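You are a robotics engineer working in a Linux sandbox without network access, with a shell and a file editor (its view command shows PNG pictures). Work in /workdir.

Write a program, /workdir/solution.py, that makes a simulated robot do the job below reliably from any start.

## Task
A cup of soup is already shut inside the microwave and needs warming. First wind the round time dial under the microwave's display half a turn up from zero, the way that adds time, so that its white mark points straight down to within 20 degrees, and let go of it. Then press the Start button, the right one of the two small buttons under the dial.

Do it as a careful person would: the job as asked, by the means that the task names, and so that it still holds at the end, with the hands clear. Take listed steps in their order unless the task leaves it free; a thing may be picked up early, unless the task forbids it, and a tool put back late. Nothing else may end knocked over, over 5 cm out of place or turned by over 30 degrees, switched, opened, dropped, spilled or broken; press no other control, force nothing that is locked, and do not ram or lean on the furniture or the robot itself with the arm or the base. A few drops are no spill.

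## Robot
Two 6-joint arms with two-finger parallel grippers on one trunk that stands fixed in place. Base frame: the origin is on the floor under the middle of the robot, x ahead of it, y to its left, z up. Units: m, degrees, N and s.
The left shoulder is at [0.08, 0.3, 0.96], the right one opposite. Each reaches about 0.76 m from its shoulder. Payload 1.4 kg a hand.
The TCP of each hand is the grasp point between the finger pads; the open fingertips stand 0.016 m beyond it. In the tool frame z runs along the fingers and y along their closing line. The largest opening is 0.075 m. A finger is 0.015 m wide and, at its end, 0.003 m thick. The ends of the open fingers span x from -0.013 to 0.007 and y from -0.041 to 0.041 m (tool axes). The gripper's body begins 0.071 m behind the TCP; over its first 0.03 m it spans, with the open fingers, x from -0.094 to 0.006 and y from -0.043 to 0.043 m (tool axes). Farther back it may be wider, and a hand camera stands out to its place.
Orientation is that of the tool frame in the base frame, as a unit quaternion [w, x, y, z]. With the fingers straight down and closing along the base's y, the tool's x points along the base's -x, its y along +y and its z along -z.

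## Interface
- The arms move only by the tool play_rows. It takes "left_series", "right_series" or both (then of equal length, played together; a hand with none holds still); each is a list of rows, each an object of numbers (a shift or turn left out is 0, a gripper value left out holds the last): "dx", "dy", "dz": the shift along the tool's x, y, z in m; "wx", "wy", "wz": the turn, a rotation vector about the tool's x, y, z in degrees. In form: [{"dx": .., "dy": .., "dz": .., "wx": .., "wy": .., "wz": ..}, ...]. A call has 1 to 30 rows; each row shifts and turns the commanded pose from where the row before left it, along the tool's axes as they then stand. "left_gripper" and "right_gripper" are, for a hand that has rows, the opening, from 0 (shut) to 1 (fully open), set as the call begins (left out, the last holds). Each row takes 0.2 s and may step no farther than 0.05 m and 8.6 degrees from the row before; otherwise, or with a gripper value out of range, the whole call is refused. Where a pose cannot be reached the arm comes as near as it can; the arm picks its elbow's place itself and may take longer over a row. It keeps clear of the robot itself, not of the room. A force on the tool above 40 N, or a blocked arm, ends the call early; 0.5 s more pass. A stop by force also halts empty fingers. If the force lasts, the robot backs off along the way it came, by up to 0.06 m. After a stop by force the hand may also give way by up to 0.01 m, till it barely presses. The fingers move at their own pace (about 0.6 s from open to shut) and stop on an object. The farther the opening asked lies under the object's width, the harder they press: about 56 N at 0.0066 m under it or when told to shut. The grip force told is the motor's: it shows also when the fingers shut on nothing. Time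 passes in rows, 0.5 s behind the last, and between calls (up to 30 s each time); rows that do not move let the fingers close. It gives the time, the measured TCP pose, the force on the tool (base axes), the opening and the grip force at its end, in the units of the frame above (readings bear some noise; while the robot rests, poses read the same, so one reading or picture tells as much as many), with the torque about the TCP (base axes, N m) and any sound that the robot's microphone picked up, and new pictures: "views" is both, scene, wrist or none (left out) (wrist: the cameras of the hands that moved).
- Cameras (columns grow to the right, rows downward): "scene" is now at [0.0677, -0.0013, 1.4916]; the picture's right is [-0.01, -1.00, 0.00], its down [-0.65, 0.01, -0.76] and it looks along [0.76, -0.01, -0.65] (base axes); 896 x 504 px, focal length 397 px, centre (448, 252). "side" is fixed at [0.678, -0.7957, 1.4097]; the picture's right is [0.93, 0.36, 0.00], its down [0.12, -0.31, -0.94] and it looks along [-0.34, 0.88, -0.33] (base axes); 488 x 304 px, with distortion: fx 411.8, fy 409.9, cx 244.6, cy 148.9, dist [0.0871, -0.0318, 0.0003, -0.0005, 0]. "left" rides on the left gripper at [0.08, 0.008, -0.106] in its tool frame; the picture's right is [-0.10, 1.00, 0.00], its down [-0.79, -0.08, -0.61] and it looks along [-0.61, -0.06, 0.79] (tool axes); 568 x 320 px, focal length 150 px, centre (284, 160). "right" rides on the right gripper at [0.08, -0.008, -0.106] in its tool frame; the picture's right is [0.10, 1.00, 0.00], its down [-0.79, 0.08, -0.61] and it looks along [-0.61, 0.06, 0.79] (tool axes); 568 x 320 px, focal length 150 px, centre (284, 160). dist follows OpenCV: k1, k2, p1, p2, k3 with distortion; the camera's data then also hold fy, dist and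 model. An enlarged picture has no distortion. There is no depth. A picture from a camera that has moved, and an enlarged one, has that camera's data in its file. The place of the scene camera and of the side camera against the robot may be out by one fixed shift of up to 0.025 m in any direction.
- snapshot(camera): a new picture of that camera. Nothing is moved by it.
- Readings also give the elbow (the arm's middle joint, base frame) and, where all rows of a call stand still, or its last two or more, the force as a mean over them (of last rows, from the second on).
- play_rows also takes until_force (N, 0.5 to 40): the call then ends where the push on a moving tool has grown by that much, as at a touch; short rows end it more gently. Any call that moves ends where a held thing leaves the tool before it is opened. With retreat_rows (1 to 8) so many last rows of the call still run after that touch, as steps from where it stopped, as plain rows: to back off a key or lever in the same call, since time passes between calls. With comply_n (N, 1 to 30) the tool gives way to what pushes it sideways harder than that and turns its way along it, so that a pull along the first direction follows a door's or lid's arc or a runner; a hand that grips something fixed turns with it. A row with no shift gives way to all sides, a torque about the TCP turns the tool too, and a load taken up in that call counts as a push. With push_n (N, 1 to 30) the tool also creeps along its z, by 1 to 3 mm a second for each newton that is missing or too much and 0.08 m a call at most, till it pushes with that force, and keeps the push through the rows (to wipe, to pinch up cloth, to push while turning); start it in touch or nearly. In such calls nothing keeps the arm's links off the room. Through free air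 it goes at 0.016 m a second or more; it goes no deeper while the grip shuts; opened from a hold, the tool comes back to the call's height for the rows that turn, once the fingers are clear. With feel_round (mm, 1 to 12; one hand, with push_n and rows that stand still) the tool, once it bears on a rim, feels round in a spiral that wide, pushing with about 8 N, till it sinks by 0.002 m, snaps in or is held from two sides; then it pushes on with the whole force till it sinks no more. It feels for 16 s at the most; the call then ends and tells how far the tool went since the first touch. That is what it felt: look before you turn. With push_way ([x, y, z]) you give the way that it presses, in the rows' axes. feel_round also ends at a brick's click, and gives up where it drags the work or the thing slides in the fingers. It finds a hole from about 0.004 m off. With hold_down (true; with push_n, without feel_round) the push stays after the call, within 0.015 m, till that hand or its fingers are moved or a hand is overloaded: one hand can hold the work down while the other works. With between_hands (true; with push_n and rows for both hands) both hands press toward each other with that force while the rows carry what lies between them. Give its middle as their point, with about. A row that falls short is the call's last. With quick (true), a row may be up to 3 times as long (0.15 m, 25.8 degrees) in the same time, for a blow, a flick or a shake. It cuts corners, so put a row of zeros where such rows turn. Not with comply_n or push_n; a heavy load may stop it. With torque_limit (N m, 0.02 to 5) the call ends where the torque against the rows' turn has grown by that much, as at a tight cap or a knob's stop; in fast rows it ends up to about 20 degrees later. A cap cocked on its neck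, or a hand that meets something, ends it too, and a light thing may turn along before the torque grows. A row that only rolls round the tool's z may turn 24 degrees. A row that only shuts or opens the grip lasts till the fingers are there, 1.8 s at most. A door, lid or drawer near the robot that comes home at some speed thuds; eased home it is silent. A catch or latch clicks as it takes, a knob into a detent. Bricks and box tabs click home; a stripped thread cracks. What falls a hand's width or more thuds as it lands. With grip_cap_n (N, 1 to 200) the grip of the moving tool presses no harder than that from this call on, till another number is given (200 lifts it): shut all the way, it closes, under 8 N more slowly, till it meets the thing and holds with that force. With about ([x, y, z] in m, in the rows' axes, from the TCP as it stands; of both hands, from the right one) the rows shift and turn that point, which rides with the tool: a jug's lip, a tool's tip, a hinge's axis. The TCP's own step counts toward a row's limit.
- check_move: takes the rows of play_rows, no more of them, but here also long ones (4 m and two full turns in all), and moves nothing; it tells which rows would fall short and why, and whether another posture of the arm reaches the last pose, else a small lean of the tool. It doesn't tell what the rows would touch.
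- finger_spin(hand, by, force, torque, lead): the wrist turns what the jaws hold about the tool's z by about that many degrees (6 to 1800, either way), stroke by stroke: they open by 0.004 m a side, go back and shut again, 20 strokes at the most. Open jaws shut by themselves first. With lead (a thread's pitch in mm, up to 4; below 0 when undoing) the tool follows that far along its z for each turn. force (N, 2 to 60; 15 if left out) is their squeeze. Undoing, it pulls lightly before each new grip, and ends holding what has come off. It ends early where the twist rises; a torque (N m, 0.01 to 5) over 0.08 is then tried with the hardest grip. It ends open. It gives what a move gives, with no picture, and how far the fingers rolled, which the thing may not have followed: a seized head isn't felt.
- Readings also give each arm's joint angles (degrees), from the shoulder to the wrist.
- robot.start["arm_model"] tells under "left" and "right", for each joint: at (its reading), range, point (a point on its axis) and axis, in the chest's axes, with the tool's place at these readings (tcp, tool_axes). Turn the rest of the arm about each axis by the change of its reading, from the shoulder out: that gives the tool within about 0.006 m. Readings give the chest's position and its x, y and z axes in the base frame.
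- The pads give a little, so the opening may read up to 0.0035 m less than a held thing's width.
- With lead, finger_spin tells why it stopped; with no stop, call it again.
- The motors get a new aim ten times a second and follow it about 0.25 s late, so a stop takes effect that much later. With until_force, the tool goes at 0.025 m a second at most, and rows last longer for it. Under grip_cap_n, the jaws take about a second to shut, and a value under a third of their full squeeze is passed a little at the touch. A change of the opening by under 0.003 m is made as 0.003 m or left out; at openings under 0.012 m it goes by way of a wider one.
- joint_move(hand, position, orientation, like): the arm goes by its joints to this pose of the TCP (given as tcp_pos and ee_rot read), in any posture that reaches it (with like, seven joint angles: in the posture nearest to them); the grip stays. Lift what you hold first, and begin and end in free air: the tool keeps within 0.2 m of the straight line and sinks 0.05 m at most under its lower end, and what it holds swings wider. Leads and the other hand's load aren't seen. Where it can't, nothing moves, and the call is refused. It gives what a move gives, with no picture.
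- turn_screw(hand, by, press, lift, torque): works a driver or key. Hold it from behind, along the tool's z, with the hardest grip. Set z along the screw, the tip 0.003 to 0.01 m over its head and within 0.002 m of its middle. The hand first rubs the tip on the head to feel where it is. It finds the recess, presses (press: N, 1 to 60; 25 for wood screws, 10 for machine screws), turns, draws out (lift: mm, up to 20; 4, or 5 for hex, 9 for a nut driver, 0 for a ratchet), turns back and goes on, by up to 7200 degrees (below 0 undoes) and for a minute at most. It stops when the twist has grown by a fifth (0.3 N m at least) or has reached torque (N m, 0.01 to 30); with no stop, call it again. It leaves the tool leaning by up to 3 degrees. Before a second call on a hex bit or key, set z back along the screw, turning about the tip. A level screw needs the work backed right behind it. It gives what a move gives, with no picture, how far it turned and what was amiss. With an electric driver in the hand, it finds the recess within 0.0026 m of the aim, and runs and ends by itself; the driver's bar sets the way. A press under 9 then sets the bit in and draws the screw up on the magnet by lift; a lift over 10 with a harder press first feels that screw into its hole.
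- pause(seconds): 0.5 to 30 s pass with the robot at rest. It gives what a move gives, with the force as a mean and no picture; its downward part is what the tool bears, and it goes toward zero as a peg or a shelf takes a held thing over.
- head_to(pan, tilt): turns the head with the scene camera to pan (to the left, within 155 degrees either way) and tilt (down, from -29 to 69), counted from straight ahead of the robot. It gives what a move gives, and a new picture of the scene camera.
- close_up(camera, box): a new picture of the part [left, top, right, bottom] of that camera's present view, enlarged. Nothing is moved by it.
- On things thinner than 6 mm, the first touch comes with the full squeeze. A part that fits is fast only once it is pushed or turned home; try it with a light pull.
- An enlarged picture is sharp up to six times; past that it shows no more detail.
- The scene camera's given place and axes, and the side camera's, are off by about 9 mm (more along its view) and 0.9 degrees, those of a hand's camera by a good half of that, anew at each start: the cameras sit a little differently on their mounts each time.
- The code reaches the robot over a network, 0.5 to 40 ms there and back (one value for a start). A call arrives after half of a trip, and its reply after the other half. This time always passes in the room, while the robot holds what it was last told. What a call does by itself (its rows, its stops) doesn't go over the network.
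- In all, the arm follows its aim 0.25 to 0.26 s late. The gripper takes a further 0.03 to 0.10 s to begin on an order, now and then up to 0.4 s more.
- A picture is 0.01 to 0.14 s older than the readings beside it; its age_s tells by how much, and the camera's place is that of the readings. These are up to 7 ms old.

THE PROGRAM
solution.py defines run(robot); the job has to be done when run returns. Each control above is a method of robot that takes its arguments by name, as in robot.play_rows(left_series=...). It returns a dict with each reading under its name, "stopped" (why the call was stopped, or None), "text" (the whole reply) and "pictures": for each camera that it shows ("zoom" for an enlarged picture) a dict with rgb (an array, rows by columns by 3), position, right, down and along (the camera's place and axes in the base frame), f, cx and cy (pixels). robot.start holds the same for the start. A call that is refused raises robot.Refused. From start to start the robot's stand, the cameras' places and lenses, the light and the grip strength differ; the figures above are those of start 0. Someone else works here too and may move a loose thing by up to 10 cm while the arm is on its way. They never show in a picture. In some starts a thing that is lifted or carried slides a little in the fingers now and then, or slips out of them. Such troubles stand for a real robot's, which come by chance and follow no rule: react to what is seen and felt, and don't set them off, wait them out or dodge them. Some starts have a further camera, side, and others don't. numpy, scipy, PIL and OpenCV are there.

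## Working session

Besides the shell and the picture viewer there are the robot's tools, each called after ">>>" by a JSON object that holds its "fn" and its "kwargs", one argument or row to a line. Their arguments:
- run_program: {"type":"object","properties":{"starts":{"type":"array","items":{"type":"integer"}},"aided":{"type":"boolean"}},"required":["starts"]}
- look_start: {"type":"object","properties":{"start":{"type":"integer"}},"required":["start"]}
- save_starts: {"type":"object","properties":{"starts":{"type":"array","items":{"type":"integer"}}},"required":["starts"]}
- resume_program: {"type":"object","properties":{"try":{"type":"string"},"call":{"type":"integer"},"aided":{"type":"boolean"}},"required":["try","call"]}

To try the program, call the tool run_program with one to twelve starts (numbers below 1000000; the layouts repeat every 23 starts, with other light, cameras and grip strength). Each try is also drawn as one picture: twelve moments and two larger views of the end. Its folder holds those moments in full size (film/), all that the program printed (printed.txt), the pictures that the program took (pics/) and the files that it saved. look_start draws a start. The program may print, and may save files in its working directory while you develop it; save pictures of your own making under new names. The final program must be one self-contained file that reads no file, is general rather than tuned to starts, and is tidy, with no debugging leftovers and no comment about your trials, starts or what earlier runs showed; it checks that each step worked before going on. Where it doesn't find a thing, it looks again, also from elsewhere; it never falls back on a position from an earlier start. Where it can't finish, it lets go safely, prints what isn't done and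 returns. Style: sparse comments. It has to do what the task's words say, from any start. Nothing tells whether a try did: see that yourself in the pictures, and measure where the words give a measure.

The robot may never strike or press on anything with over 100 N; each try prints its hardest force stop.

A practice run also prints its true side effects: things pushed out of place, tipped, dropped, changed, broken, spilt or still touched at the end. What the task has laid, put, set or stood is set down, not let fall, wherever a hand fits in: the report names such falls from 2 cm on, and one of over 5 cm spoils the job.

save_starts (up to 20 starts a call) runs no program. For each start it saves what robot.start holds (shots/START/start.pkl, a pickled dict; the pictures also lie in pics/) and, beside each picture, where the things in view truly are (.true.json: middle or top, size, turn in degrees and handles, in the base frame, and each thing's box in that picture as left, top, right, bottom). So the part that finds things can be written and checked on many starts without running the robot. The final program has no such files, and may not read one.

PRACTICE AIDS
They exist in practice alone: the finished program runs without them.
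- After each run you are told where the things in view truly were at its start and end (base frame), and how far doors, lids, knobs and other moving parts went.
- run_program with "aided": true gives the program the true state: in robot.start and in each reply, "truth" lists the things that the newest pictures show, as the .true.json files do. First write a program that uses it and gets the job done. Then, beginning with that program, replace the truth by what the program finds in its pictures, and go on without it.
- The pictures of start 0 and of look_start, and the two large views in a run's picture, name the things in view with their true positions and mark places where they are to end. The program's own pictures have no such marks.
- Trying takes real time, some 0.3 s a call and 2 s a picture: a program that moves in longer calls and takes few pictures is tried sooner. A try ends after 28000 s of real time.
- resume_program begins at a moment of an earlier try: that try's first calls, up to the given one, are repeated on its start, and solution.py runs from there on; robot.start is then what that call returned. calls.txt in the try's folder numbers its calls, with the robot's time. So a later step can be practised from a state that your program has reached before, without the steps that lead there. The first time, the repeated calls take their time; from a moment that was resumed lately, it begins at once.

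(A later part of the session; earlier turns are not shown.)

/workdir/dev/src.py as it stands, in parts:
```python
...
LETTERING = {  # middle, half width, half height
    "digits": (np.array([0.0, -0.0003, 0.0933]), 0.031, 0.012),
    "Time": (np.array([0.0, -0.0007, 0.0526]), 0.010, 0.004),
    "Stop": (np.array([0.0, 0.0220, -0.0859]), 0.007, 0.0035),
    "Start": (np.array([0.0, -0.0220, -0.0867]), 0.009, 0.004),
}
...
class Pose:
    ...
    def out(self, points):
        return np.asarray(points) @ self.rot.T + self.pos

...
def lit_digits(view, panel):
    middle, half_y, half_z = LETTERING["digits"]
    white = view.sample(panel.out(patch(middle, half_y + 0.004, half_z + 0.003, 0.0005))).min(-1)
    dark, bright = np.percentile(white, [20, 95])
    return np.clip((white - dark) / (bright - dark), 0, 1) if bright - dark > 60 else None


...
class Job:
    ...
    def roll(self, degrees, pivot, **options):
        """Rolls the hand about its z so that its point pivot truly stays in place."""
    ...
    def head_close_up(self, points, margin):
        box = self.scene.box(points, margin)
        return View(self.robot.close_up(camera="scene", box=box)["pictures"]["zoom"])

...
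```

```bash
cd /workdir/dev && cat > t9.py <<'EOF'
import glob,re,numpy as np
np.set_printoptions(precision=1,suppress=True)
for d in sorted(glob.glob('../runs/01[12]*')):
    L=open(d+'/trace.txt').read().split('\n');out=[];p=None;tip=None
    for l in L:
        m=re.search(r' p \[(.*?)\]',l)
        t=re.search(r'tip \[(.*?)\]',l)
        if t: tip=np.array(t.group(1).split(),float)
        if m:
            q=np.array(m.group(1).split(','),float)*1000
            if 'push_n' in l: out.append(f"drift {q-p} ends at {(tip+q-p-[-4,-22,-108])} {'click' in l}")
            p=q
    print(d[8:],*out,'looks',sum('look ' in l for l in L),'lost',sum('look False' in l for l in L))
EOF
python3 t9.py; sed -n '/# -* doing/,$p' src.py
```

```text
011_start100 drift [16.2  2.8 18.2] ends at [ 3.3  1.3 16. ] False drift [11.9  0.4 -3.5] ends at [ 1.3  1.4 -1.9] True looks 14 lost 0
011_start101 drift [11.  -1.   1.4] ends at [ 0.6 -1.2  0.1] True looks 8 lost 0
011_start102 drift [10.2 -0.2 -3.1] ends at [ 2.  -0.8 -1.2] True looks 8 lost 0
011_start103 drift [9.  0.4 0.6] ends at [ 1.1  1.  -0.1] True looks 8 lost 0
011_start104 drift [10.3 -1.4  3. ] ends at [0.4 0.9 1.4] True looks 8 lost 0
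011_start105 drift [11.7 -0.1 -0.2] ends at [0.8 1.4 0.7] True looks 7 lost 0
011_start106 drift [11.7 -1.7  1.1] ends at [ 0.4 -0.2  0.3] True looks 8 lost 0
011_start107 drift [11.6  0.8 -1. ] ends at [ 1.2  3.5 -1.9] True looks 7 lost 0
011_start108 drift [12.1  0.5 -1. ] ends at [ 1.2  1.8 -1. ] True looks 7 lost 0
011_start109 drift [11.6  0.8 -0.2] ends at [ 0.8  0.6 -0.8] True looks 7 lost 0
011_start110 drift [10.8  0.6  0. ] ends at [1.2 1.1 0.9] True looks 7 lost 0
011_start111 drift [11.9 -0.4 -1. ] ends at [ 1.3 -0.2 -1.7] True looks 8 lost 0
012_start100 drift [14.5  0.3  0.6] ends at [0.8 0.6 0.8] True looks 8 lost 0
012_start200 drift [12.7  0.2 -1.2] ends at [1. 1. 0.] True looks 7 lost 0
012_start201 drift [11.8  0.6 -0.6] ends at [ 0.9  1.  -1.6] True looks 7 lost 0
012_start202 drift [11.8  0.4  0. ] ends at [0.5 1.6 0.8] True looks 7 lost 0
012_start203 drift [12.7  0.8 -0.7] ends at [ 1.6  3.5 -0.7] True looks 8 lost 0
012_start204 drift [11.8  0.2 -1.2] ends at [ 1.7  2.3 -2.1] True looks 7 lost 0
012_start205 drift [12.3 -0.2 -0.1] ends at [ 1.6  1.  -1.9] True looks 7 lost 0
012_start206 drift [12.3 -0.1 -1.1] ends at [ 1.1 -1.3 -1.2] True looks 7 lost 0
# ---------------------------------------------------------------- doing

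def tool_pose(state):
    w, x, y, z = state["right_ee_rot"]
    return Pose(state["right_tcp_pos"], Rotation.from_quat([x, y, z, w]).as_matrix())


def line(start, end, step):
    spin = turn_of(end.rot @ start.rot.T)
    count = int(max(np.linalg.norm(end.pos - start.pos) / step, np.linalg.norm(spin) / 7)) + 1
    return [Pose(start.pos + s * (end.pos - start.pos), turn(s * spin) @ start.rot)
            for s in np.arange(1, count + 1) / count]


class Job:
    def __init__(self, robot):
        self.robot = robot
        self.state = robot.start
        self.scene = None  # the head camera's present view
        self.room = None  # the panel as the head sees it
        self.panel = None  # the panel as the hand sees it, in the frame of the arm's readings
        self.shown = None  # the hand's view that gave it
        self.mount = None  # the hand camera's offset from its given place, in tool axes
        self.wound = self.pressed = self.started = False

    @property
    def tool(self):
        return tool_pose(self.state)

    @property
    def tip(self):
        """The fingertips' place in the panel's frame."""
        return self.panel.into(self.tool.out(TIP))

    def follow(self, poses, **options):
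        """Plays rows from the measured pose through poses; returns why it stopped, if it did."""
        rows = []
        for a, b in zip([self.tool] + poses, poses):
            step = [*a.into(b.pos), *turn_of(a.rot.T @ b.rot)]
            rows.append(dict(zip(("dx", "dy", "dz", "wx", "wy", "wz"), map(float, step))))
        for first in range(0, len(rows), 30):
            self.state = self.robot.play_rows(right_series=rows[first:first + 30], **options)
            if self.state["stopped"]:
                return self.state["stopped"]
        return None

    def move(self, *goals, step=0.025, **options):
        poses = [pose for a, b in zip((self.tool, *goals), goals) for pose in line(a, b, step)]
        stopped = self.follow(poses + poses[-1:], **options)
        if stopped:
            raise Trouble(f"the arm was stopped on its way ({stopped})")
        lean = np.linalg.norm(turn_of(goals[-1].rot @ self.tool.rot.T))
        if np.linalg.norm(self.tool.pos - goals[-1].pos) > 0.035 or lean > 10:
            raise Trouble("the arm did not reach the pose asked for")

    def roll(self, degrees, pivot, **options):
        """Rolls the hand about its z so that its point pivot truly stays in place."""
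        here = self.tool
        error = self.room.rot @ self.panel.rot.T

        def arm(rot):
            return rot @ WRIST_AXIS + error @ rot @ (pivot - WRIST_AXIS)

        count = int(abs(degrees) / 6.5) + 1
        rots = [here.rot @ turn([0, 0, degrees * k / count]) for k in range(1, count + 1)]
        return self.follow([Pose(here.pos + arm(here.rot) - arm(rot), rot) for rot in rots], **options)

    def unroll(self):
        """Rolls back to the side from which the camera sees the panel without glare."""
        across = self.room.rot.T @ self.tool.rot[:, 1]
        self.roll(SIDE_ROLL - np.degrees(np.arctan2(across[2], across[1])), np.zeros(3))

    def grip(self, opening):
        self.follow([self.tool] * 5, right_gripper=opening)
        return self.state["right_finger_gap"]

    def back_off(self, to):
        """Draws the fingertips straight back till they are that far from the panel."""
        way = to + self.tip[0]
        if way > 0.005:
            self.move(self.tool.shifted(self.room.rot @ [-way, 0, 0.005]), step=0.015)

    def head_close_up(self, points, margin):
        box = self.scene.box(points, margin)
        return View(self.robot.close_up(camera="scene", box=box)["pictures"]["zoom"])

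    def hand_close_up(self, points, margin):
        whole, then, now = View(self.robot.start["pictures"]["right"]), tool_pose(self.robot.start), self.tool
        shift = 0.0 if self.mount is None else now.rot @ self.mount
        whole.camera = Pose(now.out(then.into(whole.camera.pos)) + shift, now.rot @ then.rot.T @ whole.camera.rot)
        return View(self.robot.close_up(camera="right", box=whole.box(points, margin))["pictures"]["zoom"], shift)

    def head_look(self, guess):
        """A close-up of the head camera and the panel's pose in it, or None."""
        view = self.head_close_up(guess.out(OUTLINE), 0.05)
        for yaw in (0, 20, -20):
            panel = find_panel(view, Pose(guess.pos, turn([0, 0, yaw]) @ guess.rot))
            if panel:
                return view, panel
        return None

    def locate(self):
        for pan, tilt in ((0, 40), (-25, 35), (25, 35), (0, 20), (-60, 35), (60, 35), (0, 55)):
            scene = self.scene = View(self.robot.head_to(pan=pan, tilt=tilt)["pictures"]["scene"])
            for pixel, width in displays(scene):
                ray = scene.ray(pixel)
                reach = scene.f * DIGITS_WIDTH / width / (ray @ scene.camera.rot[:, 2])
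                found = self.head_look(Pose(scene.camera.pos + reach * ray - LETTERING["digits"][0], np.eye(3)))
                if found:
                    inward = found[1].rot[:, 0]
                    yaw = np.degrees(np.arctan2(inward[1], inward[0]))
                    self.room = self.panel = Pose(found[1].pos, turn([0, 0, yaw]))
                    self.shown = None
                    return
        raise Trouble("the microwave's control panel was not found")

    def raise_hand(self):
        rise = self.room.pos[2] - 0.055 - self.tool.pos[2]
        if rise > 0:
            self.move(self.tool.shifted([0, 0, rise]))

    def calibrate(self):
        """Finds the hand camera's place from the fingertips, seen against the lit wall."""
        for tilt, yaw in ((20, -10), (12, -20), (28, -25), (5, 0)):
            beside = Pose(self.room.out([-0.2, -0.3, 0.07]), self.room.rot @ attitude(0, tilt, yaw))
            self.move(beside, right_gripper=0.0)
            corners = TIP_CORNER + np.outer([-1, 1], [0, FULL_GAP / 2 + 0.0015, 0])
            shut = self.hand_close_up(self.tool.out(corners), 0.03)
            if self.grip(1.0) < FULL_GAP - 0.001:
                self.grip(1.0)
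            opened, tool = self.hand_close_up(self.tool.out(corners), 0.03), self.tool
            tips = fingertips(opened, shut, opened.pixel(tool.out(corners)))
            if tips is None:
                continue
            fit = least_squares(lambda m: (opened.pixel(tool.out(corners - m)) - tips).ravel(), np.zeros(3),
                                x_scale=0.001)
            if np.linalg.norm(fit.x) < 0.035 and np.abs(fit.fun).max() < 0.015 * opened.f:
                self.mount = fit.x
                return
        raise Trouble("the fingertips could not be made out in the hand camera")

    def look(self, margin):
        """Updates the panel's pose from the hand camera; tells whether it was seen."""
        for spare in (margin, margin + 0.06):
            view = self.hand_close_up(self.panel.out(OUTLINE), spare)
            panel = find_panel(view, self.panel, trusted=self.shown is not None)
            if panel:
                self.panel, self.shown = panel, view
                return True
        return False

    def aim(self, target, tilt):
        """The pose, as read, that puts the fingertips at a panel point and truly square to the panel."""
        rot = self.room.rot @ attitude(SIDE_ROLL, tilt)
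        along = self.panel.rot @ attitude(SIDE_ROLL, tilt)[:, 2]
        rot = turn(np.degrees(np.cross(rot[:, 2], along))) @ rot
        return Pose(self.tool.out(TIP) + self.room.rot @ (target - self.tip) - rot @ TIP, rot)

    def hover(self, target, tilt, **options):
        """Goes to a place well off the panel and looks, from beside it if need be."""
        for aside in ([0, 0, 0], [-0.02, -0.025, 0.01], [-0.02, 0.02, 0.025], [-0.04, -0.05, 0.03]):
            self.move(self.aim(target + aside, tilt), **options)
            if self.look(0.04):
                return
        raise Trouble("the hand camera did not find the control panel")

    def steer(self, target, tilt, within):
        """Brings the fingertips to a panel point by sight; tells whether they got there."""
        for attempt in range(7):
            goal = self.aim(target, tilt)
            # The run-up makes the joints' friction act the same way at every approach.
            self.move(goal.shifted(-RUN_UP * self.room.rot[:, 0]), goal, step=0.008)
            if not self.look(0.015):
                return False
            if np.all(np.abs(self.tip - target) < np.array(within) * (1 if attempt < 4 else 1.4)):
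                return True
        return False

    def read_dial(self):
        """The mark's angle; the hand ends open in front of the dial."""
        for place in (BEFORE_DIAL, BEFORE_DIAL + [0, -0.02, 0.02], BEFORE_DIAL + [-0.02, 0.02, -0.01]):
            self.hover(place, 0, right_gripper=GRASP_OPENING)
            angle = mark_angle(self.shown, self.panel)
            if angle is not None:
                return angle
        self.retire()
        found = self.head_look(self.room)
        angle = found and mark_angle(*found)
        if angle is None:
            raise Trouble("the dial's mark could not be made out")
        self.hover(BEFORE_DIAL, 0)
        return angle

    def turn_dial(self, degrees):
        """One grip and stroke; nothing is turned unless the fingers sit right on the dial."""
        if not (self.steer(np.array([-0.036, 0, 0]), 0, [0.006, 0.003, 0.005])
                and self.steer(np.array([-GRASP_CLEARANCE, 0, 0]), 0, [0.003, 0.002, 0.004])):
            return
        pivot = self.tool.into(self.panel.out(DIAL_FACE / 2)) * [1, 0, 0]
        if degrees < 0 and self.roll(-degrees, pivot):
            return
        if GRASP_WIDTHS[0] < self.grip(0.0) < GRASP_WIDTHS[1]:
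            self.roll(degrees, pivot)
        self.let_go()

    def let_go(self):
        if not any(self.grip(1.0) > GRASP_OPENING * FULL_GAP for _ in range(3)):
            raise Trouble("the fingers did not open")

    def wind(self):
        self.wound = False
        for stroke in range(6):
            rest = WIND - self.read_dial()
            if abs(rest) < (7 if stroke < 3 else 14):
                self.wound = True
                return
            if stroke < 5:
                self.turn_dial(min(rest, 188))
                self.back_off(-BEFORE_DIAL[0])
                self.unroll()
        raise Trouble("the dial could not be brought to half a turn")

    def running(self):
        """Tells whether the display counts down."""
        for _ in range(3):
            first = lit_digits(self.head_close_up(self.room.out([LETTERING["digits"][0]]), 0.05), self.room)
            self.state = self.robot.pause(seconds=2)
            second = lit_digits(self.head_close_up(self.room.out([LETTERING["digits"][0]]), 0.05), self.room)
            if first is not None and second is not None:
                return np.sum(np.abs(first - second) > 0.6) > 0.015 * first.sum()
            self.back_off(0.02 - self.tip[0])
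        raise Trouble("the display could not be read")

    def press(self, force):
        self.hover(START_FACE + [-0.05, 0, 0], PRESS_TILT, right_gripper=0.0)
        if self.steer(START_FACE + [-0.012, 0, 0], PRESS_TILT, [0.005, 0.003, 0.0025]):
            inward = self.tool.rot.T @ self.room.rot[:, 0]
            self.pressed = True
            self.follow([self.tool] * 5, push_n=force, push_way=inward.tolist())
        self.back_off(0.06)

    def press_start(self):
        for force in PRESS_FORCES:
            self.press(force)
            self.started = self.running()
            if self.started:
                return
        raise Trouble("the microwave did not start")

    def retire(self):
        """Takes the hand clear of the microwave and out of the head's sight of the panel."""
        self.move(self.aim(np.array([-0.16, -0.13, 0.03]), 10))

    def work(self):
        self.locate()
        self.started = self.pressed and self.running()
        if not self.started:
            self.raise_hand()
            if self.mount is None:
                self.calibrate()
            self.hover(np.array([-0.12, 0, 0]), 0)
            self.wind()
            self.press_start()
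        self.retire()

    def withdraw(self):
        """After a mishap: lets go of the dial, if it is held, and draws the hand away."""
        if self.mount is None:
            return
        try:
            if GRASP_WIDTHS[0] < self.state["right_finger_gap"] < GRASP_WIDTHS[1]:
                self.let_go()
            self.back_off(0.1)
            self.unroll()
            self.retire()
        except (Trouble, self.robot.Refused) as trouble:
            print(f"The hand could not be drawn clear: {trouble}.")


def run(robot):
    job = Job(robot)
    for _ in range(3):
        try:
            job.work()
        except (Trouble, robot.Refused) as trouble:
            print(f"Interrupted: {trouble}.")
            job.withdraw()
        if job.started:
            print("Done: the dial stands at half a turn and the microwave is running.")
            return
    print("Not done: " + ("" if job.wound else "the dial is not set, and ") + "the microwave is not started.")
```

```bash
cd /workdir/dev && python3 - <<'EOF'
s=open('/workdir/dev/src.py').read()
def rep(a,b):
    global s
    assert s.count(a)==1,(s.count(a),a)
    s=s.replace(a,b)
rep("def roll(self, degrees, pivot, **options):","def roll(self, degrees, pivot):")
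rep("for rot in rots], **options)","for rot in rots])")
rep('''        for _ in range(3):
            first = lit_digits(self.head_close_up(self.room.out([LETTERING["digits"][0]]), 0.05), self.room)
            self.state = self.robot.pause(seconds=2)
            second = lit_digits(self.head_close_up(self.room.out([LETTERING["digits"][0]]), 0.05), self.room)
''','''        display = self.room.out([LETTERING["digits"][0]])
        for _ in range(3):
            first = lit_digits(self.head_close_up(display, 0.05), self.room)
            self.state = self.robot.pause(seconds=2)
            second = lit_digits(self.head_close_up(display, 0.05), self.room)
''')
open('/workdir/dev/src.py','w').write(s)
EOF
cp src.py ../solution.py && cd .. && python3 -c "import solution" && grep -nE "open\(|pickle|truth|print\(" solution.py; awk 'length>118' solution.py | wc -l; wc -l solution.py; rm -rf __pycache__
```

```text
565:            print(f"The hand could not be drawn clear: {trouble}.")
574:            print(f"Interrupted: {trouble}.")
577:            print("Done: the dial stands at half a turn and the microwave is running.")
579:    print("Not done: " + ("" if job.wound else "the dial is not set, and ") + "the microwave is not started.")
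0
579 solution.py
```

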